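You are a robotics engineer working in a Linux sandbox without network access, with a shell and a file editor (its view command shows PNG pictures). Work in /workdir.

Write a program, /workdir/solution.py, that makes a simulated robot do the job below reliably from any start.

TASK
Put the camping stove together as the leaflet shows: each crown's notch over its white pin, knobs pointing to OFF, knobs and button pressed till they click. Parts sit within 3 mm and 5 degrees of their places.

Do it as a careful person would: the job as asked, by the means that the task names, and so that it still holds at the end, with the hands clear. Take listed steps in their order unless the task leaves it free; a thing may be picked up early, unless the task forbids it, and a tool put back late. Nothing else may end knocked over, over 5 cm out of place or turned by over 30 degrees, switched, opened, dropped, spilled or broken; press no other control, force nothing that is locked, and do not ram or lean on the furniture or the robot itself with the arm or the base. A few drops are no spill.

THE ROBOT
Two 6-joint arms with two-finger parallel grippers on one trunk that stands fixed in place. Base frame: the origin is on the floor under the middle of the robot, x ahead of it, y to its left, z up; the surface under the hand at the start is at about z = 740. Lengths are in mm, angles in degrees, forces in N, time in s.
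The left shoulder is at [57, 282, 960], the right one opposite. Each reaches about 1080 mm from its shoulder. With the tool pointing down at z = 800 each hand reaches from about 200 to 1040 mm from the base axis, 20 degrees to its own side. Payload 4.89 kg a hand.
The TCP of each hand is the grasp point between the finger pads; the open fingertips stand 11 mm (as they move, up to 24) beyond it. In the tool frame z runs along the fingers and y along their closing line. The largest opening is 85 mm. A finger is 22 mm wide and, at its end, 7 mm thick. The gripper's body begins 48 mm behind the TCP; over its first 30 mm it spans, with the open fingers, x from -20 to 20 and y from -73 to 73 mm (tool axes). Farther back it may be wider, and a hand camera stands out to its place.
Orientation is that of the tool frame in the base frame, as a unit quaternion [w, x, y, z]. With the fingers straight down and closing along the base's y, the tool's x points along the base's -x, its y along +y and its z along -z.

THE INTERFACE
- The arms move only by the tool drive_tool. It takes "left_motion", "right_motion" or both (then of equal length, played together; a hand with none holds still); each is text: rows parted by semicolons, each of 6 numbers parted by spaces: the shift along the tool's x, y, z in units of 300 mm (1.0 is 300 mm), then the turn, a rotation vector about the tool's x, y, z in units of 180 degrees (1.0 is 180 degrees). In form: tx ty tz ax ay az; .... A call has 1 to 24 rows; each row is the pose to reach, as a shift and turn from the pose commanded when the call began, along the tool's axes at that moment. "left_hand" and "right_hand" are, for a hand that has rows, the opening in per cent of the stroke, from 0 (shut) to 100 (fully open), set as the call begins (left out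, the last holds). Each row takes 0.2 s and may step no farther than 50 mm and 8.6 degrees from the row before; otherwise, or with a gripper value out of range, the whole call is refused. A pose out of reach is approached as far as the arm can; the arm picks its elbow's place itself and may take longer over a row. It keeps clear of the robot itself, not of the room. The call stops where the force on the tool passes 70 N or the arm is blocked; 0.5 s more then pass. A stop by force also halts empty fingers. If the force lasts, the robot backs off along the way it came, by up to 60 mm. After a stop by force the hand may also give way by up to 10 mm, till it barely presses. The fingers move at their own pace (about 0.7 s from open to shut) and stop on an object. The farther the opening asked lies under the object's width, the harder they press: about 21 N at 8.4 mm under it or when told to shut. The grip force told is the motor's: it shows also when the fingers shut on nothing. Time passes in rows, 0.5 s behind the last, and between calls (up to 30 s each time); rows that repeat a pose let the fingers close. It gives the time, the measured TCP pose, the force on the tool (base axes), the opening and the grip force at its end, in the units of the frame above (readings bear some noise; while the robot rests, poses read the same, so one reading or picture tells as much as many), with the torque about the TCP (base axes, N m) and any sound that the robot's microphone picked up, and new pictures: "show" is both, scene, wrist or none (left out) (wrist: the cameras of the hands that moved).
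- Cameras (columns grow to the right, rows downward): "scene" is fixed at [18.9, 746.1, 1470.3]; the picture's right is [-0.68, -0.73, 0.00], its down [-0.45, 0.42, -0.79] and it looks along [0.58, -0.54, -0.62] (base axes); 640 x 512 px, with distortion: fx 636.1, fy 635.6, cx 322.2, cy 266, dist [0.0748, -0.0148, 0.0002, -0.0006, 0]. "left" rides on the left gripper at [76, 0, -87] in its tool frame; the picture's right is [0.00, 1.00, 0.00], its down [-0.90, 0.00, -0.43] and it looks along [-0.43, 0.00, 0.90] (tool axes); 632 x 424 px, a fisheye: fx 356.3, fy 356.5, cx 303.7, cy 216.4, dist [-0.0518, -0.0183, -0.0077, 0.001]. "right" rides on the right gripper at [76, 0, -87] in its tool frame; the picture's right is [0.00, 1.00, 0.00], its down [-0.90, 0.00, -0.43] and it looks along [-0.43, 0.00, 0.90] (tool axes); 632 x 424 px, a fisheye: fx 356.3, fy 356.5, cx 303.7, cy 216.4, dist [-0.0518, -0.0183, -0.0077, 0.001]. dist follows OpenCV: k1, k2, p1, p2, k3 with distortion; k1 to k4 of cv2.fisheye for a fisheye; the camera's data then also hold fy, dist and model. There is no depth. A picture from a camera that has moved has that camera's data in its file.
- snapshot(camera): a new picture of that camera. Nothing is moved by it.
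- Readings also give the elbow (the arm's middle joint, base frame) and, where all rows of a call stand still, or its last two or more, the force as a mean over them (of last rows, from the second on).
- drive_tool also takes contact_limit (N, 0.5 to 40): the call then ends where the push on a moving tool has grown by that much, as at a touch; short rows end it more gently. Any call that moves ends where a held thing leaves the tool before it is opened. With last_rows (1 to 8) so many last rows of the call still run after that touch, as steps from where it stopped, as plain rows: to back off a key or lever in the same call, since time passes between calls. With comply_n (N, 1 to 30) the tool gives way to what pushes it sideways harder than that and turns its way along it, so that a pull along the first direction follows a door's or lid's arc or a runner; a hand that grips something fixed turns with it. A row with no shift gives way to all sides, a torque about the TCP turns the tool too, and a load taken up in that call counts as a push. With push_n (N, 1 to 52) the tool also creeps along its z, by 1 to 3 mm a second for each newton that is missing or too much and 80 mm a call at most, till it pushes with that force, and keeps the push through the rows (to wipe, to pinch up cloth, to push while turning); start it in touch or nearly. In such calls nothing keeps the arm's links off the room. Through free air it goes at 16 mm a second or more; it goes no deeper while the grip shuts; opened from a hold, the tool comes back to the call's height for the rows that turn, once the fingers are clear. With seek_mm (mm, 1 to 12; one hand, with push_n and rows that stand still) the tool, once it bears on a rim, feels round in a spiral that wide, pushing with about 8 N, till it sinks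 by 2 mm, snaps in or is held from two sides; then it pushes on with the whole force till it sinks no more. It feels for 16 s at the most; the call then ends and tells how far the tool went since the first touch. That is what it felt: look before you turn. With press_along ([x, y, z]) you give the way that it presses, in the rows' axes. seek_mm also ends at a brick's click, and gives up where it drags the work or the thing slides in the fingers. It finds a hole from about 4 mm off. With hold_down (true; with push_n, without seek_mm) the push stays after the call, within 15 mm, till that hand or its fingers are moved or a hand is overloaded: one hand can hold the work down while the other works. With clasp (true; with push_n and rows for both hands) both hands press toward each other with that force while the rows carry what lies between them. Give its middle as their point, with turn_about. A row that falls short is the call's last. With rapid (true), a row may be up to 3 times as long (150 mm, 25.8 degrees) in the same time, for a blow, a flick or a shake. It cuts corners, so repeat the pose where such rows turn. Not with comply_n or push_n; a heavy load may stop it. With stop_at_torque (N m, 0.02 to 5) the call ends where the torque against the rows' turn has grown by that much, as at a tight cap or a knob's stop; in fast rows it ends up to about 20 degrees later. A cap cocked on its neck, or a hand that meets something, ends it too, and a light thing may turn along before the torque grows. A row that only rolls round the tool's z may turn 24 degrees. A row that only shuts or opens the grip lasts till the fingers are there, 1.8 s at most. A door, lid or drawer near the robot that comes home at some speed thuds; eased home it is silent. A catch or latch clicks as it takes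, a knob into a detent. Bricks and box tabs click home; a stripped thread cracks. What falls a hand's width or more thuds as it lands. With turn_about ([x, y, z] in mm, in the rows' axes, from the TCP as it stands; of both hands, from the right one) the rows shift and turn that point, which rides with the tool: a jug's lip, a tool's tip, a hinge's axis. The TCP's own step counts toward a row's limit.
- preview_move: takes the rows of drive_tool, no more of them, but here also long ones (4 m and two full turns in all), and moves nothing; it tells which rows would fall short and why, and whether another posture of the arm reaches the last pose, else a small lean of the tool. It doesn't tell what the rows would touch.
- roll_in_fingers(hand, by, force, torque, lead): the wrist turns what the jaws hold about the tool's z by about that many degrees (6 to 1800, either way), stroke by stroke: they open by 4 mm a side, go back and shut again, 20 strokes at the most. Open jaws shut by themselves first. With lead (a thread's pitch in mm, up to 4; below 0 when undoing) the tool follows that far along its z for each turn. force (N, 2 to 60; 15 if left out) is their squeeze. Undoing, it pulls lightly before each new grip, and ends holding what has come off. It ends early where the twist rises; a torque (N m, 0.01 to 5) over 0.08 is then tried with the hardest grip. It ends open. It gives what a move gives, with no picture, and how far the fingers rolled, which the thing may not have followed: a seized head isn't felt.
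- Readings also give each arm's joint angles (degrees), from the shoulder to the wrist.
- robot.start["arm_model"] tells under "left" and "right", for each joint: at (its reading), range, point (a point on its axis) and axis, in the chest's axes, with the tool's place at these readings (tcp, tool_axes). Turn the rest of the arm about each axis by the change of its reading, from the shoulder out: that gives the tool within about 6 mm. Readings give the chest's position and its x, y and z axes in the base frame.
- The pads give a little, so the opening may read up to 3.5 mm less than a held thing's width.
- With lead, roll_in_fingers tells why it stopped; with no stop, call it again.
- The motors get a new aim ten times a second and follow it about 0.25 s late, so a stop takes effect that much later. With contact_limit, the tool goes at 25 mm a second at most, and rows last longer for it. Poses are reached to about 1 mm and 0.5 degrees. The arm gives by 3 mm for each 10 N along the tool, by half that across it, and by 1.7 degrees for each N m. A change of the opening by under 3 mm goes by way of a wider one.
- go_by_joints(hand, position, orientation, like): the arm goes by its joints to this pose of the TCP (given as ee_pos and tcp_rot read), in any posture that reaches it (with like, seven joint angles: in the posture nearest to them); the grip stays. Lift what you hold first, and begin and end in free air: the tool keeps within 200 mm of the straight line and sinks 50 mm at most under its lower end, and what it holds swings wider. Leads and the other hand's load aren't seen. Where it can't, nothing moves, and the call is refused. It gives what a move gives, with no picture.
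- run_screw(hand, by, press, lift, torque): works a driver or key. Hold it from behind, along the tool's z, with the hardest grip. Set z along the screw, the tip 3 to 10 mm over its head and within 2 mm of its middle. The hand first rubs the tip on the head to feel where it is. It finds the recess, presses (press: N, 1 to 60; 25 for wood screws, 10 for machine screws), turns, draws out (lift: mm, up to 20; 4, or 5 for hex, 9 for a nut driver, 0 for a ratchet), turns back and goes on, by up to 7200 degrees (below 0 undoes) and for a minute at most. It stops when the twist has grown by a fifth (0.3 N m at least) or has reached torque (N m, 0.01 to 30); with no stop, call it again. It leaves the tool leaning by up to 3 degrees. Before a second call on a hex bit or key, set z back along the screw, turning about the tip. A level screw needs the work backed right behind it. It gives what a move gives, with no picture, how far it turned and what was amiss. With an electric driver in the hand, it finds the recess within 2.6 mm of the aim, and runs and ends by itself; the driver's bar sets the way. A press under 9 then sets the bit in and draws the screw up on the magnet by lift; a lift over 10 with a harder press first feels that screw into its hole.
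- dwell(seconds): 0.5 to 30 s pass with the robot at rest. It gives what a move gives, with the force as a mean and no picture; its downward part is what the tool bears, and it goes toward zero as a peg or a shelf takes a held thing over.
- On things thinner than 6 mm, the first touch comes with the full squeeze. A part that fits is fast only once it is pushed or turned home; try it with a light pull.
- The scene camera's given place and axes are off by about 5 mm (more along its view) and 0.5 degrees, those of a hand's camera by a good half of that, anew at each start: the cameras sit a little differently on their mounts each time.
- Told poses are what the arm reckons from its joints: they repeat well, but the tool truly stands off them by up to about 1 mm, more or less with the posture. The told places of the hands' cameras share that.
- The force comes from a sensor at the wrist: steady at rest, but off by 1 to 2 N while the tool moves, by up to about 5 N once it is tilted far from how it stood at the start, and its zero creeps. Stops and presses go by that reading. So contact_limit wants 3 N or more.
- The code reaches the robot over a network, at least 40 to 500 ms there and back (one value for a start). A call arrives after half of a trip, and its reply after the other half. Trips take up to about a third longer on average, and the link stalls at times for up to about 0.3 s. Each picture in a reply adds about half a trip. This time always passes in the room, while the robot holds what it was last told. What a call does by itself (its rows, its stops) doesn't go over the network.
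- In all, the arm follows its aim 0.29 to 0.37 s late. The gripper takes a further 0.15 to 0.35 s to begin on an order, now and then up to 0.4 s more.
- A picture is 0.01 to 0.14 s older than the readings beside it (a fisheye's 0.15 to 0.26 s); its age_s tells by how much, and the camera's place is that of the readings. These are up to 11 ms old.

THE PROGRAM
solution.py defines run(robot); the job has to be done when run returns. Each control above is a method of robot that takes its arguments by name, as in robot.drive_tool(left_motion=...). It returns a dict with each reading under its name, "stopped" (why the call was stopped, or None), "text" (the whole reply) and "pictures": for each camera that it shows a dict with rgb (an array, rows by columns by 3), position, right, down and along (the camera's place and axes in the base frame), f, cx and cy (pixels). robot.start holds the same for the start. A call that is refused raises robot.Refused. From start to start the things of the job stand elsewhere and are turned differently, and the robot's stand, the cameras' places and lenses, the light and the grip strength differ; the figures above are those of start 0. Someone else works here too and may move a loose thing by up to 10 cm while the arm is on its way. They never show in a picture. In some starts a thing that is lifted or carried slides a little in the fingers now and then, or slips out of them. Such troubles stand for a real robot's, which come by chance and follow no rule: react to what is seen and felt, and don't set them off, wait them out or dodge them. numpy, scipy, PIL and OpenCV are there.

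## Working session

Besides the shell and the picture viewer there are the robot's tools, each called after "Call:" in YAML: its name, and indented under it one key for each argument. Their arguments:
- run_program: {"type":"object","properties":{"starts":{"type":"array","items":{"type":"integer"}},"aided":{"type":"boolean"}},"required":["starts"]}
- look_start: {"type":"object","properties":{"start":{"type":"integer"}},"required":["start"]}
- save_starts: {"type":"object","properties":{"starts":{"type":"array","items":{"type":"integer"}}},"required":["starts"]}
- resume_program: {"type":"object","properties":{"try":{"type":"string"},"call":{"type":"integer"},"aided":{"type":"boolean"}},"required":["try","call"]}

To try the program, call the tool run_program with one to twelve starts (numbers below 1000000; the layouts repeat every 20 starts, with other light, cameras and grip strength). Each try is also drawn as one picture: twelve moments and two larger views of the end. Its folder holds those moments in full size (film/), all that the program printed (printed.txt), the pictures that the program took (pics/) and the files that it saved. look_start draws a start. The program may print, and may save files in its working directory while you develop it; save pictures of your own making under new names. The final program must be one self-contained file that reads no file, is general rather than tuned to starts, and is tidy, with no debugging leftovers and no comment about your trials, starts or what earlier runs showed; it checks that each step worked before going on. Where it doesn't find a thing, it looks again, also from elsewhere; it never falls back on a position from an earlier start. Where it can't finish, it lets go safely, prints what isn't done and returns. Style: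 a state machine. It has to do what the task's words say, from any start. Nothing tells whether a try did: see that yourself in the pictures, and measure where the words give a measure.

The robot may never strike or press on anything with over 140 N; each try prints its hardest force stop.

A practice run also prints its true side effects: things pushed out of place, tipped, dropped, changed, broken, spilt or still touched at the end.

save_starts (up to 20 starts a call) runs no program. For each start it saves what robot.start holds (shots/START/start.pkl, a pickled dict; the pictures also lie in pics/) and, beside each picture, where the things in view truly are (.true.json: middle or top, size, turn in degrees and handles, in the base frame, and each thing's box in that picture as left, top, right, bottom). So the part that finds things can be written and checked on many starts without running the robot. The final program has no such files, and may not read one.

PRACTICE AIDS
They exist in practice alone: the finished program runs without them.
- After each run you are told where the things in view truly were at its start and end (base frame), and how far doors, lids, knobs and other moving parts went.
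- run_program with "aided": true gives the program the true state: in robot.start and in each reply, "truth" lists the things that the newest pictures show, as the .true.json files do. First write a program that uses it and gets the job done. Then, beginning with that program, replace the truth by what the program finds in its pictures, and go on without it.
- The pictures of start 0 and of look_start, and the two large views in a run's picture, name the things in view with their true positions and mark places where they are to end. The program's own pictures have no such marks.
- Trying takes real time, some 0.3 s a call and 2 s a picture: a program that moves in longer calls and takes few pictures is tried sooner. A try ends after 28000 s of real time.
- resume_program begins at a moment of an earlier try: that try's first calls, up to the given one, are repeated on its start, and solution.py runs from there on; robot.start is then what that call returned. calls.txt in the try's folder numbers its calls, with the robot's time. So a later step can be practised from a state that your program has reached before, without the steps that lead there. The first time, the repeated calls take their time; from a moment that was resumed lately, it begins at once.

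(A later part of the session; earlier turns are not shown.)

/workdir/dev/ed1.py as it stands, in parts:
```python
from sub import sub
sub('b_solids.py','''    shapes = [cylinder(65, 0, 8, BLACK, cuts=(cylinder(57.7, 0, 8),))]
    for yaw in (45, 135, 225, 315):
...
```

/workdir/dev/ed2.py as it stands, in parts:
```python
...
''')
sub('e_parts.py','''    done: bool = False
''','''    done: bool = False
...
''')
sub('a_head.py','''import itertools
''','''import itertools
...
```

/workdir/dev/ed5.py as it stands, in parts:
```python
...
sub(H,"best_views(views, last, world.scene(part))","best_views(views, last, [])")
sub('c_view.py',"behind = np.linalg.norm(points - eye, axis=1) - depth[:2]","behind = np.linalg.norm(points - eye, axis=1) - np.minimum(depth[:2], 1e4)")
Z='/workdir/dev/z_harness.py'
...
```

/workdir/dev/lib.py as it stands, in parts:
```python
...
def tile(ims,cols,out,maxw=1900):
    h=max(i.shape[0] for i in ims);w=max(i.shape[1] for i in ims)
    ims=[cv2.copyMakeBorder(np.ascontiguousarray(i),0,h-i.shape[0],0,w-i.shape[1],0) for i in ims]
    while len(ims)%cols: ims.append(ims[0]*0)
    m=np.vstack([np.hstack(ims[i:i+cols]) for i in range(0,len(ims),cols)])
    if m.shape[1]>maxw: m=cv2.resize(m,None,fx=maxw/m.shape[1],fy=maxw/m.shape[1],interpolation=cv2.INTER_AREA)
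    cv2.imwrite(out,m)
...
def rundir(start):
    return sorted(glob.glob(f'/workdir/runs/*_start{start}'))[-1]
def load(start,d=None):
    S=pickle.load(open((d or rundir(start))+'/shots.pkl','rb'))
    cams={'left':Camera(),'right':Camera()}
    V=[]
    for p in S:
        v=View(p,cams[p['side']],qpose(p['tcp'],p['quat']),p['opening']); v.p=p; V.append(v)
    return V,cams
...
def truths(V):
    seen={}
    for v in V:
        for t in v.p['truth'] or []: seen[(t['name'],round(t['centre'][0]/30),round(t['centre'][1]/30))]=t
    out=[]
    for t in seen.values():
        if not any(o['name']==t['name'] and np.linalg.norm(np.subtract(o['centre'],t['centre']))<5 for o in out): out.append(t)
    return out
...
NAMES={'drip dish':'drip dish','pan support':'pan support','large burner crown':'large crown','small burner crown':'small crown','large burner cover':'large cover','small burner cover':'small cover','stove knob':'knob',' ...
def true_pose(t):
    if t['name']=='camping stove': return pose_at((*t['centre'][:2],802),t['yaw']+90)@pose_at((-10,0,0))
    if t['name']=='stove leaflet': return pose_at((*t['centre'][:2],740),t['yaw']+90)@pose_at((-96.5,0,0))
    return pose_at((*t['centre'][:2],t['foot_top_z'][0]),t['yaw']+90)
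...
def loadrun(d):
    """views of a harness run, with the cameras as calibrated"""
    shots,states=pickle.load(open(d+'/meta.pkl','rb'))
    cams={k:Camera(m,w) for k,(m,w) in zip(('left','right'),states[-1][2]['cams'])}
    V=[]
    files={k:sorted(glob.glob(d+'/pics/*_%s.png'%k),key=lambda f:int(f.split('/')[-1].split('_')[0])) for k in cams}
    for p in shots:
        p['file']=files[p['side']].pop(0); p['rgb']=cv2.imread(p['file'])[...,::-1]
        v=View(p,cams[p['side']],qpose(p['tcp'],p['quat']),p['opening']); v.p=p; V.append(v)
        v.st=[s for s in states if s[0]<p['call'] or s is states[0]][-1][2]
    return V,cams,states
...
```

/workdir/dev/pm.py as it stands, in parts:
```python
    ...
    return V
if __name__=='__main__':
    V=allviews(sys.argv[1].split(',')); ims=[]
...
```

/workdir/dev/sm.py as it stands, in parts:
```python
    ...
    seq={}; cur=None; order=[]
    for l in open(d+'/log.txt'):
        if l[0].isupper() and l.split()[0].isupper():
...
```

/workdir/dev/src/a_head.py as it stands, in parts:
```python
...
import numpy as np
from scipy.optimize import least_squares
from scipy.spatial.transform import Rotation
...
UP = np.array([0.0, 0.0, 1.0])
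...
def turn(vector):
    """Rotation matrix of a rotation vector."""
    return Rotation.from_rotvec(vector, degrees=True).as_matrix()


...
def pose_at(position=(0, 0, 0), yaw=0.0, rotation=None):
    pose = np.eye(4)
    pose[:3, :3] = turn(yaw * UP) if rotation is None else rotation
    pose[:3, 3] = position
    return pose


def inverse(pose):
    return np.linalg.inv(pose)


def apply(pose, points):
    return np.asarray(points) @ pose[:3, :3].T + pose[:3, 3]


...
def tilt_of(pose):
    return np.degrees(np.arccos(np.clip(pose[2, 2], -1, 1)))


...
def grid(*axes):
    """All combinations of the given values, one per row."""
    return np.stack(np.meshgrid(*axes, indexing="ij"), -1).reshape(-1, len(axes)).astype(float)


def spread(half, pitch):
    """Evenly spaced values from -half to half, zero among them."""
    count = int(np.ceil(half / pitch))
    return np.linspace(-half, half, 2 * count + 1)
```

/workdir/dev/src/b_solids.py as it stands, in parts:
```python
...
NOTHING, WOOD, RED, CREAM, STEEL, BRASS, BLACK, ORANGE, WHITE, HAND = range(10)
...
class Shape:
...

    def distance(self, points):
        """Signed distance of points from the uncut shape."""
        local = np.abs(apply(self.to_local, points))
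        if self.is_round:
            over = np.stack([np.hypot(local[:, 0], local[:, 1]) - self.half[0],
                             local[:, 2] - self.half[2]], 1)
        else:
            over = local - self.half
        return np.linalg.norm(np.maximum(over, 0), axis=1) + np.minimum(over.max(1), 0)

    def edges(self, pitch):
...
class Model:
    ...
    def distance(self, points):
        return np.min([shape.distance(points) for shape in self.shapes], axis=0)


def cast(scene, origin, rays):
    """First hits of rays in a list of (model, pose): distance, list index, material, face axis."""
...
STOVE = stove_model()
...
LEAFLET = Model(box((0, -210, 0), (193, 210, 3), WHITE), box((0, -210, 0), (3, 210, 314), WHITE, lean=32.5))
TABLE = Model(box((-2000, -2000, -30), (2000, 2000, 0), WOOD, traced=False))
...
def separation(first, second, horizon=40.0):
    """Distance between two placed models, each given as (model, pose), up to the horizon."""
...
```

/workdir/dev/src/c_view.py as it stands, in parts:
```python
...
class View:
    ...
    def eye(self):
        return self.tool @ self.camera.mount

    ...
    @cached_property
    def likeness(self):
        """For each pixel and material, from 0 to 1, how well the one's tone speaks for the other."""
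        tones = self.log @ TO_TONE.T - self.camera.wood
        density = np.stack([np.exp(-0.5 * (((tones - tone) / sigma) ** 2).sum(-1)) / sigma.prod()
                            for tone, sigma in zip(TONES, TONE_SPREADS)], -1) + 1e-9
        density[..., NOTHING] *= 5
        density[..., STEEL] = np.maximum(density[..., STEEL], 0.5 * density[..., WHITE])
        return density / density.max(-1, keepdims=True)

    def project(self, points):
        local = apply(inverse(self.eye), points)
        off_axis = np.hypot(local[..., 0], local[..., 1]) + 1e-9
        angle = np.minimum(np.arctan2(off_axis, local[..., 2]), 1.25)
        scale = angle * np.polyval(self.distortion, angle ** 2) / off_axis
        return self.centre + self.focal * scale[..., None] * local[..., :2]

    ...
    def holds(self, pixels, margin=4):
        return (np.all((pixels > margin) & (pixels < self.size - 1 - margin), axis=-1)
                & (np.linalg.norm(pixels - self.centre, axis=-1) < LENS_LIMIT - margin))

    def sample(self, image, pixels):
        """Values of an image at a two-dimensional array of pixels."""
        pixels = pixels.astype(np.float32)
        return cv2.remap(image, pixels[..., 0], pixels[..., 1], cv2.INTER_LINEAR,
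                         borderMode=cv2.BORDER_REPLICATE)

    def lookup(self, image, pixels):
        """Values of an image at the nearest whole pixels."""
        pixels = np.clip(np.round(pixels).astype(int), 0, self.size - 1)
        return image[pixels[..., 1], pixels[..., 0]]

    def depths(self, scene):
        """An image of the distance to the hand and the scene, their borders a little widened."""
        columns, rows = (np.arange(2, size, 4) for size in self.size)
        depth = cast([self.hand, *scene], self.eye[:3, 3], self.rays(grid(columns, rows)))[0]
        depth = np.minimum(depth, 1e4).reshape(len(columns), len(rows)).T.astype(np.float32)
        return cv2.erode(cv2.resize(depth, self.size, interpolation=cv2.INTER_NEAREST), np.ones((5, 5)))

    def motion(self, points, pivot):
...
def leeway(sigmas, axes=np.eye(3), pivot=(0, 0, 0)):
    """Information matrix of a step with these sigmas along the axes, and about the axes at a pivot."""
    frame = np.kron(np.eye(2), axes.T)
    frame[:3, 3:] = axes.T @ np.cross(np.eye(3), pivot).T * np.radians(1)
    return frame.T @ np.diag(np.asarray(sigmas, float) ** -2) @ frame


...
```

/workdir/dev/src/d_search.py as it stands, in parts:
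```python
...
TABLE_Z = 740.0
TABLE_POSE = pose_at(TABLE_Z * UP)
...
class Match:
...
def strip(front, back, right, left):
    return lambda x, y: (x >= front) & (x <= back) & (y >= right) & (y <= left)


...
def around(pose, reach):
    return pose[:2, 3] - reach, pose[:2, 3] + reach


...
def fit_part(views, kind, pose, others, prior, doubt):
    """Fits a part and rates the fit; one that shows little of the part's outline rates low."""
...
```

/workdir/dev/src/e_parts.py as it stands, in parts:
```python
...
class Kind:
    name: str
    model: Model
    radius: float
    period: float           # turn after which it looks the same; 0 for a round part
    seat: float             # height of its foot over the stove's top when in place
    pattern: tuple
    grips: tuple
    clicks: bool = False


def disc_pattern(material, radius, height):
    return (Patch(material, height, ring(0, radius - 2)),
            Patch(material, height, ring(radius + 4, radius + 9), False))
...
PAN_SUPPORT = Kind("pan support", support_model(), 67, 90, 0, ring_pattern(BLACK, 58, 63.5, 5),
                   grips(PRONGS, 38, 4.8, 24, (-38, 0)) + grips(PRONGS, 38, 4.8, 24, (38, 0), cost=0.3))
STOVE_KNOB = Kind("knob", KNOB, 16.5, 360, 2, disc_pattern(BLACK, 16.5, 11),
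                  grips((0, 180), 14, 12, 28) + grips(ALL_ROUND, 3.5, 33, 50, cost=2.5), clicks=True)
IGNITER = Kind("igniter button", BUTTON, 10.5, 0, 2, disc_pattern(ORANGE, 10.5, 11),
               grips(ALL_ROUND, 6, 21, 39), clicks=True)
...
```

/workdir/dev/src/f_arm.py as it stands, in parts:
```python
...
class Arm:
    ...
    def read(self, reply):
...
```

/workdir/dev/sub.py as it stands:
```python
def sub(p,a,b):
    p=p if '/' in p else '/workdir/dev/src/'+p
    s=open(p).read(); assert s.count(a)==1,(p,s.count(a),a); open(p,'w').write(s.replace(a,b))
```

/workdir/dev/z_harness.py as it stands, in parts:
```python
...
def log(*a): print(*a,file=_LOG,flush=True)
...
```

Call:
run_program:
  starts: [13,14,15,16,17,18]
  aided: true

```text
start 13: the program ran to its end; ended at 1241 s after 400 calls; force stops 0; side effects: none; picture: runs/013_start13/film.png
truly, at the start (base frame, mm): camping stove middle [678.0, -20.0, 782.0], turned -90.0 degrees; drip dish middle [769.0, 287.0, 748.0], turned 6.0 degrees; pan support middle [493.0, 361.0, 765.0], turned -105.0 degrees; large burner crown middle [408.0, 23.0, 750.0], turned 48.0 degrees; large burner cover middle [609.0, -281.0, 747.0], turned -138.0 degrees; drip dish middle [932.0, -429.0, 748.0], turned 69.0 degrees; pan support middle [550.0, -429.0, 765.0], turned 149.0 degrees; small burner crown middle [444.0, -243.0, 750.0], turned -99.0 degrees; small burner cover middle [660.0, 272.0, 747.0], turned 170.0 degrees; stove knob middle [507.0, 141.0, 753.0], turned 98.0 degrees; stove knob middle [733.0, -256.0, 753.0], turned 131.0 degrees; igniter button middle [713.0, -350.0, 749.0], turned -145.0 degrees
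truly, at the end (base frame, mm): camping stove middle [678.0, -20.0, 782.0], turned -90.0 degrees; drip dish middle [703.0, 75.0, 810.0], turned -34.0 degrees; pan support middle [619.0, 324.0, 765.0], turned 99.0 degrees; large burner crown middle [703.0, 74.0, 817.0], turned -90.0 degrees; large burner cover middle [680.0, -8.0, 809.0], turned 53.0 degrees; drip dish middle [793.0, -202.0, 788.0], turned 68.0 degrees; pan support middle [644.0, -246.0, 802.0], turned 175.0 degrees; small burner crown middle [703.0, -116.0, 817.0], turned -89.0 degrees; small burner cover middle [628.0, 98.0, 809.0], turned -20.0 degrees; stove knob middle [380.0, 29.0, 757.0], turned -164.0 degrees; igniter button middle [583.0, -20.0, 813.0], turned -104.0 degrees; sprouting dome middle [568.0, 560.0, 758.0], turned 90.0 degrees; sprouting dome middle [568.0, 635.0, 758.0], turned 90.0 degrees; sprouting dome middle [643.0, 560.0, 758.0], turned 90.0 degrees; sprouting dome middle [643.0, 635.0, 758.0], turned 90.0 degrees; lamp post middle [758.0, 595.0, 831.0], turned -90.0 degrees
The stove is put together.
calls 400 {'search': 12, 'approach': 21, 'grasp': 21, 'align': 17, 'set_down': 6}

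start 14: the program ran to its end; ended at 1149 s after 339 calls; force stops 0; side effects: none; picture: runs/013_start14/film.png
truly, at the start (base frame, mm): camping stove middle [535.0, 140.0, 782.0], turned 173.0 degrees; drip dish middle [762.0, 456.0, 748.0], turned 93.0 degrees; pan support middle [559.0, 584.0, 765.0], turned -171.0 degrees; large burner crown middle [519.0, 385.0, 750.0], turned -38.0 degrees; large burner cover middle [587.0, -107.0, 747.0], turned 145.0 degrees; drip dish middle [826.0, -275.0, 748.0], turned -3.0 degrees; pan support middle [624.0, -271.0, 765.0], turned -68.0 degrees; small burner crown middle [414.0, -118.0, 750.0], turned 19.0 degrees; small burner cover middle [653.0, 428.0, 747.0], turned 106.0 degrees; stove knob middle [370.0, 360.0, 753.0], turned -69.0 degrees; stove knob middle [790.0, -116.0, 753.0], turned 36.0 degrees; igniter button middle [713.0, -110.0, 749.0], turned -55.0 degrees; lamp post middle [708.0, 745.0, 831.0], turned -90.0 degrees; sprouting dome middle [593.0, 710.0, 758.0], turned 90.0 degrees; sprouting dome middle [518.0, 710.0, 758.0], turned 90.0 degrees; post block middle [708.0, 745.0, 758.0], turned -90.0 degrees
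truly, at the end (base frame, mm): camping stove middle [535.0, 140.0, 782.0], turned 173.0 degrees; drip dish middle [573.0, 333.0, 748.0], turned 60.0 degrees; pan support middle [438.0, 128.0, 827.0], turned 83.0 degrees; large burner crown middle [626.0, 103.0, 817.0], turned 172.0 degrees; large burner cover middle [626.0, 103.0, 829.0], turned 171.0 degrees; drip dish middle [626.0, 103.0, 810.0], turned 28.0 degrees; pan support middle [626.0, 103.0, 827.0], turned -7.0 degrees; small burner crown middle [437.0, 127.0, 817.0], turned 173.0 degrees; small burner cover middle [437.0, 127.0, 835.0], turned -120.0 degrees; stove knob middle [641.0, 222.0, 817.0], turned 172.0 degrees; stove knob middle [713.0, -13.0, 753.0], turned -47.0 degrees; igniter button middle [547.0, 234.0, 813.0], turned -17.0 degrees; sprouting dome middle [518.0, 710.0, 758.0], turned 90.0 degrees; sprouting dome middle [593.0, 710.0, 758.0], turned 90.0 degrees
The stove is put together.
calls 339 {'search': 13, 'approach': 21, 'grasp': 20, 'align': 9, 'set_down': 0}

start 15: the program ran to its end; ended at 1191 s after 318 calls; force stops 0; side effects: none; picture: runs/013_start15/film.png
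truly, at the start (base frame, mm): camping stove middle [680.0, 13.0, 782.0], turned -92.0 degrees; drip dish middle [902.0, 355.0, 748.0], turned -29.0 degrees; pan support middle [556.0, 445.0, 765.0], turned -55.0 degrees; large burner crown middle [596.0, 255.0, 750.0], turned 94.0 degrees; large burner cover middle [667.0, -232.0, 747.0], turned 108.0 degrees; drip dish middle [889.0, -403.0, 748.0], turned 99.0 degrees; pan support middle [528.0, -366.0, 765.0], turned 116.0 degrees; small burner crown middle [423.0, -150.0, 750.0], turned -48.0 degrees; small burner cover middle [692.0, 400.0, 747.0], turned 91.0 degrees; stove knob middle [708.0, 277.0, 753.0], turned 53.0 degrees; stove knob middle [804.0, -253.0, 753.0], turned -55.0 degrees; igniter button middle [864.0, -299.0, 749.0], turned -112.0 degrees
truly, at the end (base frame, mm): camping stove middle [680.0, 13.0, 782.0], turned -92.0 degrees; drip dish middle [813.0, 261.0, 748.0], turned -34.0 degrees; pan support middle [773.0, 313.0, 767.0], turned 73.0 degrees; large burner crown middle [708.0, 107.0, 817.0], turned -95.0 degrees; large burner cover middle [707.0, 106.0, 829.0], turned 141.0 degrees; drip dish middle [708.0, 109.0, 810.0], turned 140.0 degrees; pan support middle [708.0, 107.0, 827.0], turned 178.0 degrees; small burner crown middle [728.0, -127.0, 821.0], turned 152.0 degrees; small burner cover middle [738.0, -144.0, 809.0], turned -162.0 degrees; stove knob middle [730.0, 324.0, 754.0], turned 86.0 degrees; stove knob middle [674.0, -15.0, 815.0], turned 111.0 degrees; igniter button middle [585.0, 16.0, 813.0], turned -70.0 degrees; sprouting dome middle [568.0, 610.0, 758.0], turned 90.0 degrees; sprouting dome middle [643.0, 610.0, 758.0], turned 90.0 degrees
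The stove is put together.
calls 318 {'search': 14, 'approach': 18, 'grasp': 18, 'align': 8, 'set_down': 1}

start 16: the program ran to its end; ended at 1589 s after 508 calls; force stops 0; side effects: none; picture: runs/013_start16/film.png
truly, at the start (base frame, mm): camping stove middle [635.0, 150.0, 782.0], turned -90.0 degrees; drip dish middle [761.0, 619.0, 748.0], turned -42.0 degrees; pan support middle [541.0, 604.0, 765.0], turned -85.0 degrees; large burner crown middle [418.0, 160.0, 750.0], turned 160.0 degrees; large burner cover middle [343.0, 26.0, 747.0], turned 65.0 degrees; drip dish middle [655.0, -212.0, 748.0], turned -93.0 degrees; pan support middle [391.0, -242.0, 765.0], turned -143.0 degrees; small burner crown middle [591.0, -108.0, 750.0], turned -52.0 degrees; small burner cover middle [801.0, 458.0, 747.0], turned 172.0 degrees; stove knob middle [519.0, 387.0, 753.0], turned -115.0 degrees; stove knob middle [685.0, -95.0, 753.0], turned 144.0 degrees; igniter button middle [801.0, -232.0, 749.0], turned 155.0 degrees
truly, at the end (base frame, mm): camping stove middle [635.0, 150.0, 782.0], turned -90.0 degrees; drip dish middle [662.0, 246.0, 810.0], turned -78.0 degrees; pan support middle [611.0, 385.0, 799.0], turned -90.0 degrees; large burner crown middle [647.0, 225.0, 827.0], turned -112.0 degrees; large burner cover middle [600.0, 197.0, 813.0], turned 81.0 degrees; drip dish middle [615.0, -2.0, 812.0], turned -120.0 degrees; pan support middle [583.0, 11.0, 840.0], turned -59.0 degrees; small burner crown middle [616.0, -16.0, 812.0], turned -58.0 degrees; small burner cover middle [660.0, 56.0, 821.0], turned 89.0 degrees; stove knob middle [519.0, 387.0, 753.0], turned -115.0 degrees; stove knob middle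 [729.0, -21.0, 815.0], turned -64.0 degrees; igniter button middle [540.0, 151.0, 813.0], turned 179.0 degrees; sprouting dome middle [518.0, 760.0, 758.0], turned 90.0 degrees; sprouting dome middle [593.0, 760.0, 758.0], turned 90.0 degrees; sprouting dome middle [518.0, 835.0, 758.0], turned 90.0 degrees
The stove is put together.
calls 508 {'search': 15, 'approach': 23, 'grasp': 23, 'align': 26, 'set_down': 6}

start 17: the program ran to its end; ended at 1158 s after 319 calls; force stops 0; side effects: none; picture: runs/013_start17/film.png
truly, at the start (base frame, mm): camping stove middle [576.0, 113.0, 782.0], turned 98.0 degrees; drip dish middle [970.0, 536.0, 748.0], turned 155.0 degrees; pan support middle [653.0, 554.0, 765.0], turned 97.0 degrees; large burner crown middle [468.0, 384.0, 750.0], turned -116.0 degrees; large burner cover middle [798.0, -163.0, 747.0], turned 104.0 degrees; drip dish middle [779.0, -286.0, 748.0], turned -113.0 degrees; pan support middle [592.0, -275.0, 765.0], turned 90.0 degrees; small burner crown middle [813.0, 25.0, 750.0], turned 156.0 degrees; small burner cover middle [601.0, 416.0, 747.0], turned 150.0 degrees; stove knob middle [807.0, 397.0, 753.0], turned -130.0 degrees; stove knob middle [930.0, -163.0, 753.0], turned -17.0 degrees; igniter button middle [620.0, -130.0, 749.0], turned 91.0 degrees; sprouting dome middle [618.0, 710.0, 758.0], turned 90.0 degrees
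truly, at the end (base frame, mm): camping stove middle [576.0, 113.0, 782.0], turned 98.0 degrees; drip dish middle [768.0, 393.0, 754.0], turned 157.0 degrees; pan support middle [565.0, 14.0, 827.0], turned 8.0 degrees; large burner crown middle [565.0, 16.0, 817.0], turned 99.0 degrees; large burner cover middle [565.0, 16.0, 829.0], turned 121.0 degrees; drip dish middle [566.0, 16.0, 810.0], turned -88.0 degrees; pan support middle [590.0, -133.0, 796.0], turned 105.0 degrees; small burner crown middle [502.0, 190.0, 820.0], turned -88.0 degrees; small burner cover middle [538.0, 209.0, 826.0], turned 103.0 degrees; stove knob middle [837.0, 394.0, 753.0], turned -162.0 degrees; stove knob middle [684.0, 33.0, 817.0], turned 98.0 degrees; igniter button middle [620.0, -130.0, 749.0], turned 91.0 degrees; sprouting dome middle [618.0, 710.0, 758.0], turned 90.0 degrees
The stove is put together.
calls 319 {'search': 17, 'approach': 23, 'grasp': 23, 'align': 7, 'set_down': 0}

start 18: the program ran to its end; ended at 1686 s after 544 calls; force stops 0; side effects: none; picture: runs/013_start18/film.png
truly, at the start (base frame, mm): camping stove middle [567.0, -5.0, 782.0], turned 2.0 degrees; drip dish middle [793.0, 490.0, 748.0], turned -114.0 degrees; pan support middle [392.0, 369.0, 765.0], turned -95.0 degrees; large burner crown middle [700.0, 196.0, 750.0], turned -70.0 degrees; large burner cover middle [778.0, -212.0, 747.0], turned 55.0 degrees; drip dish middle [792.0, -423.0, 748.0], turned 127.0 degrees; pan support middle [611.0, -392.0, 765.0], turned 71.0 degrees; small burner crown middle [541.0, -202.0, 750.0], turned -142.0 degrees; small burner cover middle [887.0, 354.0, 747.0], turned 150.0 degrees; stove knob middle [762.0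, 295.0, 753.0], turned 37.0 degrees; stove knob middle [616.0, -241.0, 753.0], turned 120.0 degrees; igniter button middle [939.0, -243.0, 749.0], turned 15.0 degrees; sprouting dome middle [568.0, 610.0, 758.0], turned 90.0 degrees
truly, at the end (base frame, mm): camping stove middle [567.0, -5.0, 782.0], turned 2.0 degrees; drip dish middle [797.0, 490.0, 748.0], turned -119.0 degrees; pan support middle [471.0, 16.0, 827.0], turned -178.0 degrees; large burner crown middle [700.0, 196.0, 750.0], turned -70.0 degrees; large burner cover middle [472.0, 17.0, 821.0], turned 60.0 degrees; drip dish middle [662.0, 164.0, 789.0], turned -165.0 degrees; pan support middle [622.0, -329.0, 765.0], turned 76.0 degrees; small burner crown middle [602.0, 39.0, 812.0], turned 125.0 degrees; small burner cover middle [698.0, 82.0, 809.0], turned 91.0 degrees; stove knob middle [476.0, -103.0, 817.0], turned 2.0 degrees; stove knob middle [474.0, -169.0, 753.0], turned 123.0 degrees; igniter button middle [571.0, -100.0, 813.0], turned 26.0 degrees; sprouting dome middle [568.0, 610.0, 758.0], turned 90.0 degrees; sprouting dome middle [568.0, 685.0, 758.0], turned 90.0 degrees; sprouting dome middle [643.0, 610.0, 758.0], turned 90.0 degrees; sprouting dome middle [643.0, 685.0, 758.0], turned 90.0 degrees
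The stove is put together.
calls 544 {'search': 15, 'approach': 27, 'grasp': 26, 'align': 29, 'set_down': 8}
```

```bash
cd /workdir/dev; cat > dr.py <<'EOF'
from lib import *
# landing of each induced drop
def drops(pat):
  for d in sorted(glob.glob('/workdir/runs/'+pat)):
    shots,states=pickle.load(open(d+'/meta.pkl','rb')); L=open(d+'/log.txt').read().split('\n'); call=0; part=None; ev=[]
    for i,l in enumerate(L):
        if l.startswith('   #'): call=int(l.split()[0][1:])
        if l.startswith('CARRY'): part=l[6:]
        if 'DROPPED' in l: ev.append([part,call,np.array(l.split('[')[1].strip(']').split(),float),'ok'])
        if 'SKIPPED' in l and ev: ev[-1][3]='SKIP'
    for part,call,at,res in ev:
        stove=[s for s in states if s[0]<=call][-1][2]['stove']; k=PKIND[part]
        S=[(i,s) for i,s in enumerate(shots) if s['call']>call and s['state']=='search'][:3]
        T=[t for _,s in S for t in s['truth'] if NAMES.get(t['name'])==k.name]
        t=min(T,key=lambda t:np.linalg.norm(apply(inverse(stove),t['centre'])[:2]-at[:2])) if T else None
        yield d,part,at,res,t,stove,[i for i,_ in S]
if __name__=='__main__':
    np.set_printoptions(precision=0)
    R={}
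    for d,part,at,res,t,stove,idx in drops(sys.argv[1]):
        R.setdefault(PKIND[part].name,[]).append('%s %s>%s t%s %s'%(d[-2:],at.round().astype(int),apply(inverse(stove),t['centre']).round().astype(int) if t else None,t and t['tilt'],res))
    for k,v in R.items(): print(k+':',' | '.join(re.sub(r'\[ +','[',re.sub(' +',' ',x)) for x in v))
EOF
python3 dr.py '013*'
```

```text
drip dish: 13 [59 175 60]>[69 254 -54] t0 ok | 13 [68 -141 60]>[124 -181 -14] t55 SKIP | 14 [247 244 60]>[291 272 -54] t0 ok | 14 [-61 -21 59]>[-142 24 -12] t59 SKIP | 15 [86 164 60]>[131 236 -24] t37 SKIP | 16 [88 296 59]>[106 359 -54] t0 ok | 16 [12 -212 60]>[-19 -268 -40] t15 SKIP | 17 [21 120 59]>[-2 165 10] t4 ok | 17 [-151 -198 59]>[-221 -249 -49] t7 SKIP | 18 [35 95 60]>[-23 57 19] t13 SKIP | 18 [35 -96 61]>[26 -51 20] t13 SKIP
large crown: 13 [-47 80 65]>[-77 60 10] t0 ok | 14 [-91 27 65]>[-193 -4 -52] t0 ok | 15 [-2 149 65]>[-11 162 13] t10 ok | 16 [36 95 65]>[24 95 26] t30 SKIP | 17 [57 -105 64]>[64 -159 10] t0 ok
small crown: 13 [-17 -121 65]>[-73 -140 10] t0 ok | 14 [84 -93 65]>[103 -93 10] t0 ok | 15 [35 -95 65]>[-19 -110 10] t0 ok | 16 [23 -122 66]>[-9 -165 10] t0 SKIP | 17 [-77 4 65]>[-184 60 -52] t180 ok | 18 [35 -95 65]>[53 -36 10] t180 SKIP
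large cover: 13 [28 67 81]>[-22 -41 7] t180 ok | 14 [35 94 80]>[279 101 -55] t0 ok | 15 [29 38 80]>[8 -46 7] t0 ok | 16 [35 95 80]>[0 66 34] t50 SKIP | 17 [-6 137 80]>[-50 228 -55] t0 ok | 18 [-112 -89 80]>[-179 -141 -55] t0 SKIP
small cover: 13 [19 54 80]>[-37 121 15] t157 SKIP | 14 [-165 13 80]>[-293 -24 -55] t180 ok | 15 [23 131 80]>[-47 294 -55] t0 ok | 16 [34 -95 80]>[77 -14 7] t0 SKIP | 17 [35 -95 80]>[15 -137 7] t0 ok | 18 [36 -95 80]>[93 -133 7] t0 SKIP
pan support: 13 [3 139 60]>[-49 344 -36] t180 SKIP | 13 [10 -148 60]>[-24 -226 0] t43 SKIP | 14 [96 106 60]>[224 115 -37] t0 ok | 14 [-32 -79 60]>[-93 -68 25] t0 ok | 15 [35 95 60]>[30 118 36] t11 SKIP | 16 [6 178 60]>[-16 234 -3] t38 SKIP | 16 [16 -119 60]>[-24 -166 38] t13 SKIP | 17 [35 95 60]>[35 246 -6] t32 SKIP | 18 [131 112 60]>[203 124 -37] t0 ok | 18 [-236 -68 60]>[-317 -42 -37] t0 SKIP
knob: 13 [-120 120 62]>[-288 49 -44] t90 SKIP | 14 [235 124 -2]>[139 196 -49] t126 SKIP | 15 [-9 -24 88]>[5 -28 13] t126 SKIP | 16 [-4 -51 62]>[105 -170 13] t126 SKIP | 17 [-85 95 62]>[-107 120 13] t0 SKIP | 18 [-123 59 61]>[-151 99 -49] t126 SKIP
igniter button: 13 [-74 -28 62]>[-57 -76 9] t0 ok | 14 [-59 17 87]>[234 209 -53] t0 ok | 15 [87 -185 62]>[194 -333 -53] t0 ok | 16 [80 -238 63]>[108 -276 -53] t0 ok | 18 [-85 -1 62]>[-104 -45 9] t0 ok
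```

```bash
cd /workdir/dev; cat > u7.py <<'EOF'
from dr import *
ims=[]; cache={}
for d,part,at,res,t,stove,idx in drops('013*'):
    if t is None or t['tilt']<(int(sys.argv[1])) : continue
    if d not in cache: cache={d:loadrun(d)[0]}
    V=cache[d]; k=PKIND[part]
    for i in idx[::2]:
        v=V[i]; u=v.project(np.array(t['centre'],float)); r=int(1.5*k.radius*356/np.linalg.norm(v.eye[:3,3]-t['centre']))+8
        im=cv2.getRectSubPix(np.clip(v.p['rgb'][...,::-1]*(170/np.percentile(v.raw,80)),0,255).astype(np.uint8),(2*r,2*r),tuple(u))[::-1,::-1]
        im=cv2.resize(im,(236,236),interpolation=cv2.INTER_CUBIC); cv2.putText(im,'%s %s t%d'%(d[-2:],k.name,t['tilt']),(3,13),0,.45,(0,255,255),1); ims.append(im)
tile(ims,8,'m.png')
EOF
OMP_NUM_THREADS=1 python3 u7.py 30
```

```text
(no output)
```

View /workdir/dev/m.png

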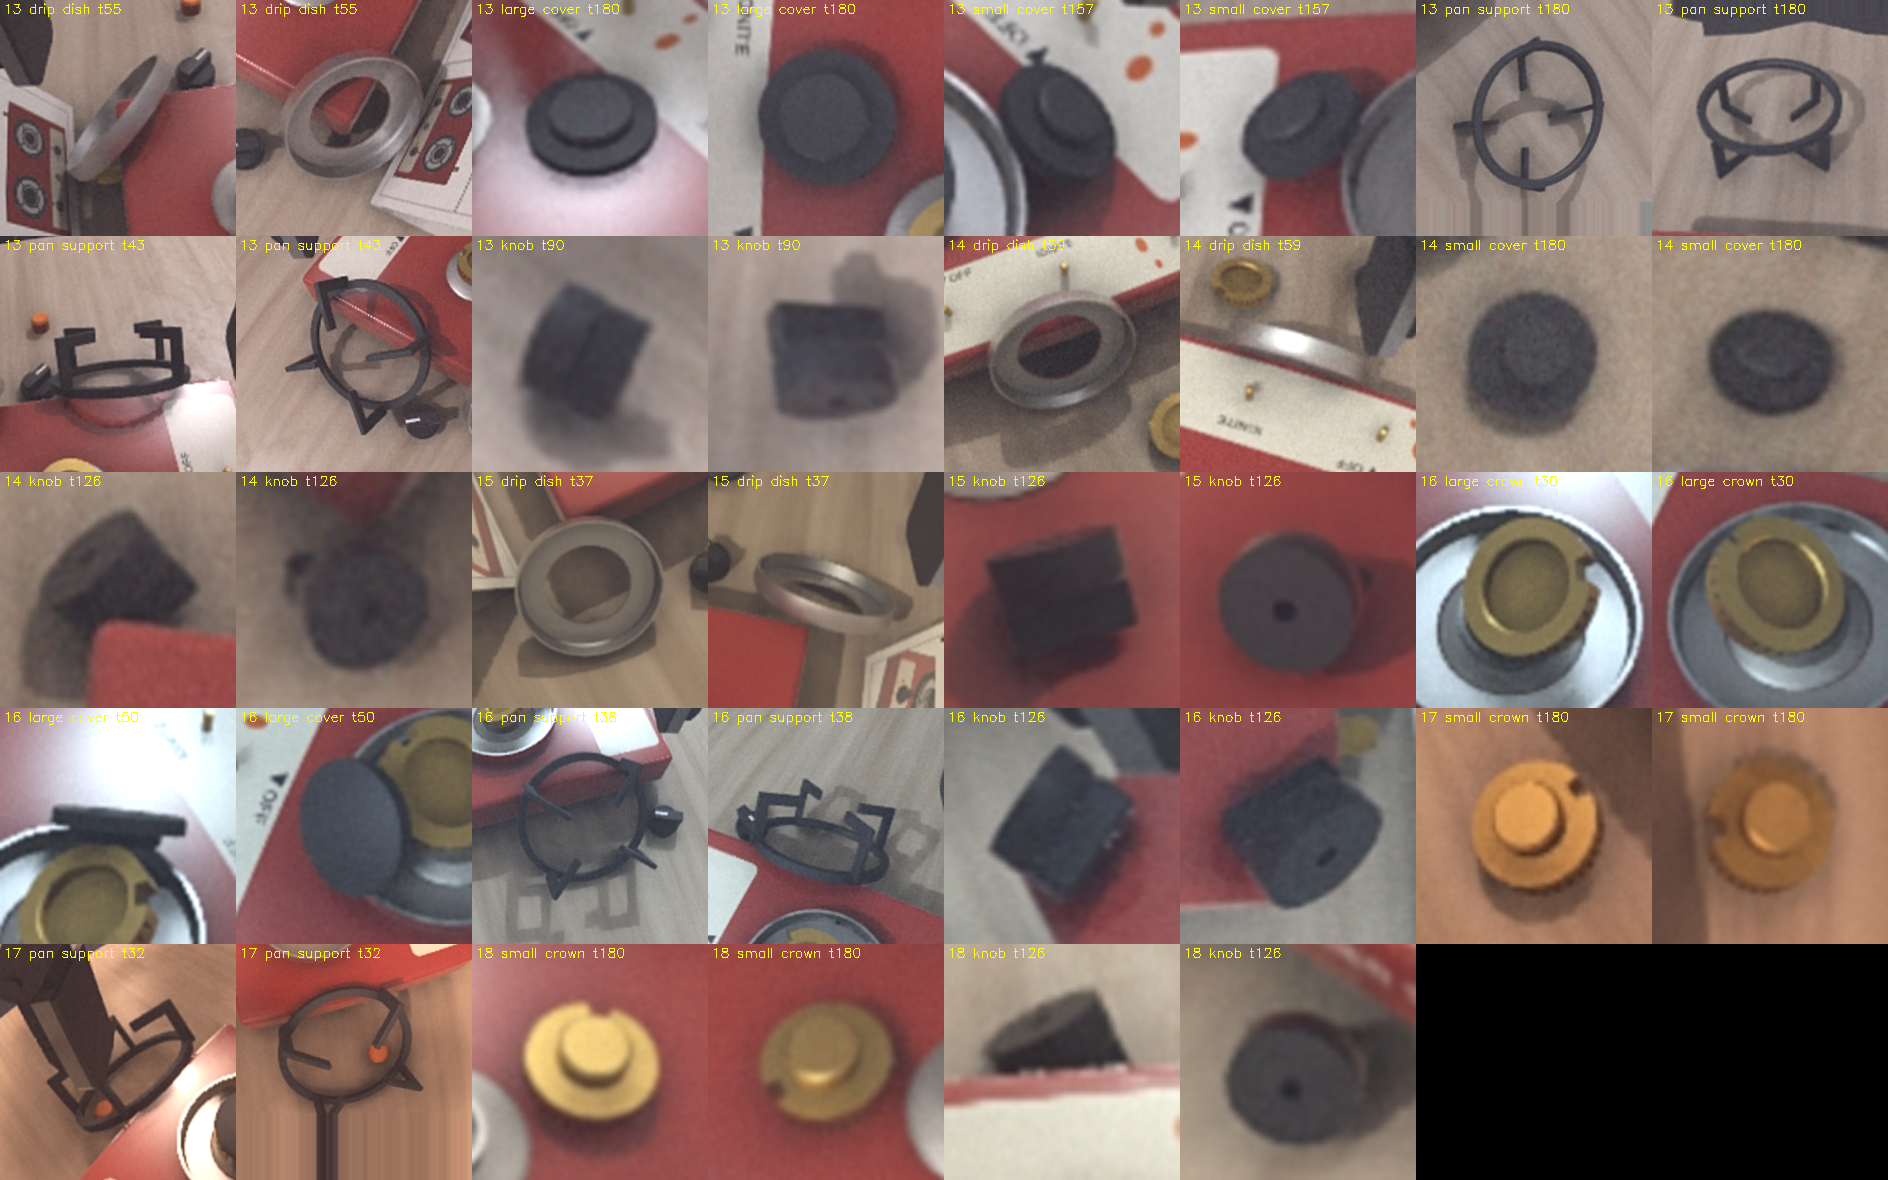

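```bash
cd /workdir/dev; cat > ed7.py <<'EOF'
from sub import sub
sub('b_solids.py','''    def distance(self, points):
        """Signed distance of points from the uncut shape."""
        local = np.abs(apply(self.to_local, points))
        if self.is_round:
            over = np.stack([np.hypot(local[:, 0], local[:, 1]) - self.half[0],
                             local[:, 2] - self.half[2]], 1)
        else:
            over = local - self.half
        return np.linalg.norm(np.maximum(over, 0), axis=1) + np.minimum(over.max(1), 0)
''','''    def distance(self, points, topless=False):
        """Signed distance of points from the shape. Cuts are open at the top."""
        local = apply(self.to_local, points)
        over = np.abs(local) - self.half
        if topless:
            over[:, 2] = -local[:, 2] - self.half[2]
        if self.is_round:
            over = np.stack([np.hypot(local[:, 0], local[:, 1]) - self.half[0], over[:, 2]], 1)
        uncut = np.linalg.norm(np.maximum(over, 0), axis=1) + np.minimum(over.max(1), 0)
        return np.max([uncut, *(-cut.distance(points, True) for cut in self.cuts)], axis=0)
''')
sub('c_view.py','''    def depths(self, scene):
        """An image of the distance to the hand and the scene, their borders a little widened."""
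        columns, rows = (np.arange(2, size, 4) for size in self.size)
        depth = cast([self.hand, *scene], self.eye[:3, 3], self.rays(grid(columns, rows)))[0]
        depth = np.minimum(depth, 1e4).reshape(len(columns), len(rows)).T.astype(np.float32)
        return cv2.erode(cv2.resize(depth, self.size, interpolation=cv2.INTER_NEAREST), np.ones((5, 5)))
''','''    def render(self, scene):
        """Images of how the hand and a scene would show: distance, height and material."""
        columns, rows = (np.arange(1.5, size, 4) for size in self.size)
        eye, rays = self.eye[:3, 3], self.rays(grid(columns, rows))
        depth, _, material, _ = cast([self.hand, *scene], eye, rays)
        depth = np.minimum(depth, 1e4)
        return [cv2.resize(values.reshape(len(columns), -1).T.astype(np.float32), self.size,
                           interpolation=cv2.INTER_NEAREST)
                for values in (depth, eye[2] + depth * rays[:, 2], material)]

    def depths(self, scene):
        """An image of the distance to the hand and the scene, their borders a little widened."""
        return cv2.erode(self.render(scene)[0], np.ones((5, 5)))
''')
sub('a_head.py','''from scipy.optimize''','''from scipy import ndimage
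from scipy.optimize''')
EOF
python3 ed7.py; cat > src/d_tumbled.py <<'EOF'
# --------------------------------------------------------------------------
# Searching for a part that may lie in any way, as after a fall
# --------------------------------------------------------------------------

HIGHEST_FALLEN = 120.0      # over the table


class Evidence:
    """A view's pixels rated from -1 to 1 for showing something of a material that the scene lacks."""

    def __init__(self, view, material, scene):
        depth, self.height, expected = view.render(scene)
        self.view, self.depth = view, cv2.erode(depth, np.ones((5, 5)))
        on_hand, explained = (cv2.dilate(np.isin(expected, materials).astype(np.uint8), np.ones((7, 7))) > 0
                              for materials in ((HAND,), (material, WHITE, NOTHING)))
        rating = 2 * view.likeness[..., material] - 1
        self.rating = np.where(explained, np.minimum(rating, 0), rating) * ~on_hand

    def at(self, points):
        """The ratings where points would show; 0 for hidden ones."""
        view, pixels = self.view, self.view.project(points)
        hidden = view.lookup(self.depth, pixels) < np.linalg.norm(points - view.eye[:3, 3], axis=1) - 8
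        return view.lookup(self.rating, pixels) * (view.holds(pixels) & ~hidden)

    def matcher(self, model, middle, shifts):
        """A function that gives, for an attitude, the rated area of the silhouette at each shift."""
        view, eye = self.view, self.view.eye[:3, 3]
        scale = view.focal[0] / np.linalg.norm(middle - eye)
        pitch, centre = max(1.0, model.extent * scale / 30), view.project(middle)
        own = int(model.extent * scale / pitch) + 1
        moved = (view.project(middle + shifts) - centre) / pitch
        wide = own + int(np.abs(moved).max()) + 2
        pixels = centre + pitch * grid(*[np.arange(-wide, wide + 1)] * 2).reshape(2 * wide + 1, -1, 2)
        rating = np.where(self.height > middle[2], np.maximum(self.rating, 0), self.rating)
        rating = view.sample(cv2.GaussianBlur(rating, (0, 0), pitch / 2), pixels) * view.holds(pixels)
        rays = view.rays(pixels[wide - own:wide + own + 1, wide - own:wide + own + 1].reshape(-1, 2))

        def match(attitude):
            pose = pose_at(middle - attitude @ model.middle, rotation=attitude)
            silhouette = (cast([(model, pose)], eye, rays)[1] == 0).reshape(2 * own + 1, -1)
            areas = cv2.filter2D(rating, -1, silhouette.astype(np.float32)) * (pitch / scale) ** 2
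            return ndimage.map_coordinates(areas, (moved + wide).T, order=1)
        return match


def clumps(evidence, kind, area, count):
    """The middles of the most solid clumps of evidence in space."""
    pitch = 4.0
    axes = [np.arange(low, high, pitch) for low, high in zip(*area)]
    axes.append(TABLE_Z + np.arange(2, HIGHEST_FALLEN, pitch))
    points = grid(*axes)
    ratings = np.array([each.at(points) for each in evidence])
    solid = (ratings.min(0) > -0.3) & ((ratings > 0.3).sum(0) >= 2)
    mass = ndimage.uniform_filter(solid.reshape(*map(len, axes)).astype(np.float32),
                                  int(2 * kind.radius / pitch) + 1, mode="constant").ravel()
    found, least = [], 0.15 * mass.max()
    while len(found) < count and mass.max() > least:
        near = np.abs(points - points[mass.argmax()]).max(1) < kind.radius + pitch
        found.append(points[near & solid].mean(0))
        mass[np.linalg.norm(points - found[-1], axis=1) < 1.5 * kind.radius + 10] = 0
        mass[near] = 0
    return found


def attitudes(kind, pitch):
    """Attitudes of a part about this many degrees apart, as far as its silhouette tells them apart."""
    for tilt in np.arange(0, 181, pitch):
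        azimuths = np.linspace(0, 360, max(1, round(360 * np.sin(np.radians(tilt)) / pitch)), endpoint=False)
        for azimuth, spin in itertools.product(azimuths, kind.spins):
            yield turn(azimuth * UP) @ turn((0, tilt, 0)) @ turn(spin * UP)


def match_silhouettes(evidence, model, middle, rotations, reach):
    """For each attitude, the match with its best place within the reach of a middle; the best first."""
    shifts = grid(*[spread(reach, reach / 8)] * 3)
    matchers, matches = [each.matcher(model, middle, shifts) for each in evidence], []
    for attitude in rotations:
        lowest = middle[2] + ((model.skin - model.middle) @ attitude[2]).min()
        scores = sum(match(attitude) for match in matchers) - 1e6 * (lowest + shifts[:, 2] < TABLE_Z - 4)
        place = middle + shifts[scores.argmax()] - attitude @ model.middle
        matches.append(Match(scores.max(), pose_at(place, rotation=attitude)))
    return sorted(matches, key=lambda match: -match.score)


def fit_fallen(views, kind, pose, scene):
    """Fits a part freely; one that would hover, or sink into something, rates low."""
    found = fit_part(views, kind, pose, scene,
                     leeway((4, 4, 4, 6, 6, 6 if kind.period else 0.01), pose[:3, :3]), 3.0)
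    gap = min(separation((kind.model, found.pose), solid) for solid in scene)
    found.quality *= 1 - 0.3 * np.clip((abs(gap) - 1.5) / 3, 0, 1)
    return found


def find_fallen(views, kind, scene, area):
    """Fits of a part in the area, in the attitudes that best explain what the scene doesn't."""
    model = kind.model
    evidence, fits = [Evidence(view, model.shapes[0].material, scene) for view in views], []
    for middle in clumps(evidence, kind, area, 2):
        kept = []
        for match in match_silhouettes(evidence, model, middle, attitudes(kind, 15), 8 + kind.radius / 3):
            if len(kept) < 6 and match.score > 0 and all(match.pose[:3, 2] @ pose[:3, 2] < 0.9 for pose in kept):
                kept.append(match.pose)
        for pose in kept:
            for step in (7, 3):
                turns = grid((-1, 0, 1), (-1, 0, 1), (-1, 0, 1) if len(kind.spins) > 1 else (0,)) * step
                pose = match_silhouettes(evidence, model, apply(pose, model.middle),
                                         pose[:3, :3] @ turn(turns), step + 2)[0].pose
            fits.append(fit_fallen(views, kind, pose, scene))
    return fits
EOF
python3 - <<'EOF'
from sub import sub
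sub('e_parts.py','''    clicks: bool = False


def disc''','''    clicks: bool = False
    spins: tuple = (0,)     # turns about its axis that give it different silhouettes


def disc''')
sub('e_parts.py','''(38, 0), cost=0.3))''','''(38, 0), cost=0.3),
                   spins=tuple(range(0, 90, 15)))''')
sub('e_parts.py','''cost=2.5), clicks=True)''','''cost=2.5),
                  clicks=True, spins=tuple(range(0, 180, 30)))''')
EOF
cat > u8.py <<'EOF'
from dr import *
# general search on the induced drops; the scene holds the other level parts from the truth
cache={}; ims=[]
only=sys.argv[2].split(',') if len(sys.argv)>2 else None
for d,part,at,res,t,stove,idx in drops(sys.argv[1]):
    k=PKIND[part]
    if t is None or (only and not any(o in k.name+d[-2:] for o in only)): continue
    if d not in cache: cache={d:loadrun(d)[0]}
    V=[cache[d][i] for i in idx]; st=V[0].st
    T=truths(V); scene=[(STOVE,stove),(LEAFLET,st['leaflet']),(TABLE,TABLE_POSE)]
    scene+=[(KIND[NAMES[u['name']]].model,true_pose(u)) for u in T if u['name'] in NAMES and u['tilt']<5 and np.linalg.norm(np.subtract(u['centre'],t['centre']))>3]
    t0=time.time(); F=find_fallen(V,k,scene,around(pose_at(apply(stove,at)),300)); F.sort(key=lambda f:-f.quality)
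    if not F: print(d[-2:],k.name,'NONE'); continue
    f=F[0]; e=apply(f.pose,k.model.middle)-t['centre']; bad=np.linalg.norm(e)>4 and t['tilt'] in(0,180) or np.linalg.norm(e)>12 or abs(tilt_of(f.pose)-t['tilt'])>7
    rival=[g for g in F if g.pose[:3,2]@f.pose[:3,2]<.9]
    print(d[-2:],k.name,'t%d: %.0f e%.1f q%.2f rival %s %.0fs'%(t['tilt'],tilt_of(f.pose),np.linalg.norm(e),f.quality,'%.2f/t%.0f'%(rival[0].quality,tilt_of(rival[0].pose)) if rival else '-',time.time()-t0),'BAD' if bad else '',flush=True)
    for v in V:
        for c in('rgb','log','slopes','likeness'): v.__dict__.pop(c,None)
EOF
export OMP_NUM_THREADS=1; (timeout 560 python3 u8.py '013_start1[345]' > o1.txt 2>&1 & timeout 560 python3 u8.py '013_start1[678]' > o2.txt 2>&1; wait); cat o1.txt o2.txt | sort -k2,3 -s
```

```text
13 drip dish t0: 1 e0.9 q0.65 rival 0.40/t174 7s 
13 drip dish t55: 55 e0.9 q0.53 rival 0.32/t124 5s 
14 drip dish t0: 72 e222.4 q0.02 rival 0.01/t71 6s BAD
14 drip dish t59: 56 e1.8 q0.19 rival 0.07/t127 7s 
15 drip dish t37: 37 e0.5 q0.35 rival 0.17/t136 7s 
16 drip dish t0: 68 e290.3 q0.01 rival 0.01/t112 6s BAD
16 drip dish t15: 11 e2.3 q0.48 rival 0.27/t168 7s 
17 drip dish t4: 4 e0.4 q0.56 rival 0.34/t175 6s 
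17 drip dish t7: 7 e1.7 q0.60 rival 0.31/t171 6s 
18 drip dish t13: 12 e0.7 q0.48 rival 0.22/t171 7s 
18 drip dish t13: 11 e1.0 q0.36 rival 0.19/t158 5s 
13 igniter button t0: 98 e1.3 q0.46 rival 0.43/t88 2s BAD
14 igniter button NONE
15 igniter button t0: 17 e3.2 q0.56 rival 0.42/t90 3s BAD
16 igniter button t0: 3 e1.1 q0.80 rival 0.58/t177 3s 
18 igniter button t0: 2 e0.5 q0.89 rival 0.79/t178 2s 
17 knob t0: 63 e190.9 q0.26 rival 0.22/t144 16s BAD
14 knob t126: 119 e410.6 q0.07 rival 0.02/t163 15s BAD
15 knob t126: 128 e0.2 q0.73 rival 0.34/t106 18s 
16 knob t126: 149 e103.4 q0.17 rival 0.13/t53 21s BAD
18 knob t126: 118 e301.9 q0.03 rival 0.03/t10 13s BAD
13 knob t90: 116 e300.7 q0.18 rival 0.09/t86 17s BAD
13 large cover t180: 179 e0.5 q0.92 rival 0.64/t0 3s 
14 large cover t0: 1 e2.2 q0.91 rival 0.68/t179 5s 
15 large cover t0: 0 e1.4 q0.80 rival 0.67/t180 5s 
16 large cover t50: 50 e1.2 q0.76 rival 0.70/t130 5s 
17 large cover t0: 1 e1.5 q0.75 rival 0.53/t179 5s 
18 large cover t0: 2 e0.7 q0.89 rival 0.63/t178 3s 
13 large crown t0: 1 e0.6 q0.58 rival 0.44/t178 7s 
14 large crown t0: 1 e0.2 q0.64 rival 0.55/t179 7s 
15 large crown t10: 9 e0.1 q0.67 rival 0.64/t171 4s 
16 large crown t30: 150 e9.0 q0.50 rival 0.44/t30 8s BAD
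17 large crown t0: 0 e1.5 q0.69 rival 0.26/t165 4s 
13 pan support t180: 180 e1.0 q0.89 rival 0.30/t0 31s 
13 pan support t43: 43 e0.3 q0.84 rival 0.12/t130 42s 
14 pan support t0: 0 e1.1 q0.85 rival - 31s 
14 pan support t0: 80 e375.2 q0.04 rival 0.03/t104 40s BAD
15 pan support t11: 21 e71.1 q0.03 rival 0.02/t117 41s BAD
16 pan support t38: 38 e0.7 q0.72 rival 0.06/t13 41s 
16 pan support t13: 13 e0.9 q0.73 rival 0.39/t167 34s 
17 pan support t32: 112 e290.1 q0.04 rival 0.02/t81 42s BAD
18 pan support t0: 88 e271.4 q0.01 rival 0.01/t86 38s BAD
18 pan support t0: 109 e209.6 q0.05 rival 0.02/t80 40s BAD
13 small cover t157: 23 e6.1 q0.80 rival 0.80/t157 6s BAD
14 small cover t180: 178 e1.6 q0.92 rival 0.65/t1 5s 
15 small cover t0: 36 e138.1 q0.05 rival 0.02/t144 5s BAD
16 small cover t0: 1 e1.3 q0.90 rival 0.63/t179 5s 
17 small cover t0: 51 e342.4 q0.00 rival 0.00/t65 4s BAD
18 small cover t0: 2 e1.3 q0.85 rival 0.59/t178 5s 
13 small crown t0: 179 e9.1 q0.42 rival 0.36/t14 7s BAD
14 small crown t0: 155 e9.8 q0.32 rival 0.21/t141 7s BAD
15 small crown t0: 154 e11.2 q0.35 rival 0.18/t129 7s BAD
16 small crown t0: 164 e269.3 q0.27 rival 0.22/t18 7s BAD
17 small crown t180: 180 e2.0 q0.85 rival 0.44/t1 7s 
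18 small crown t180: 179 e0.7 q0.64 rival 0.24/t22 7s 
```

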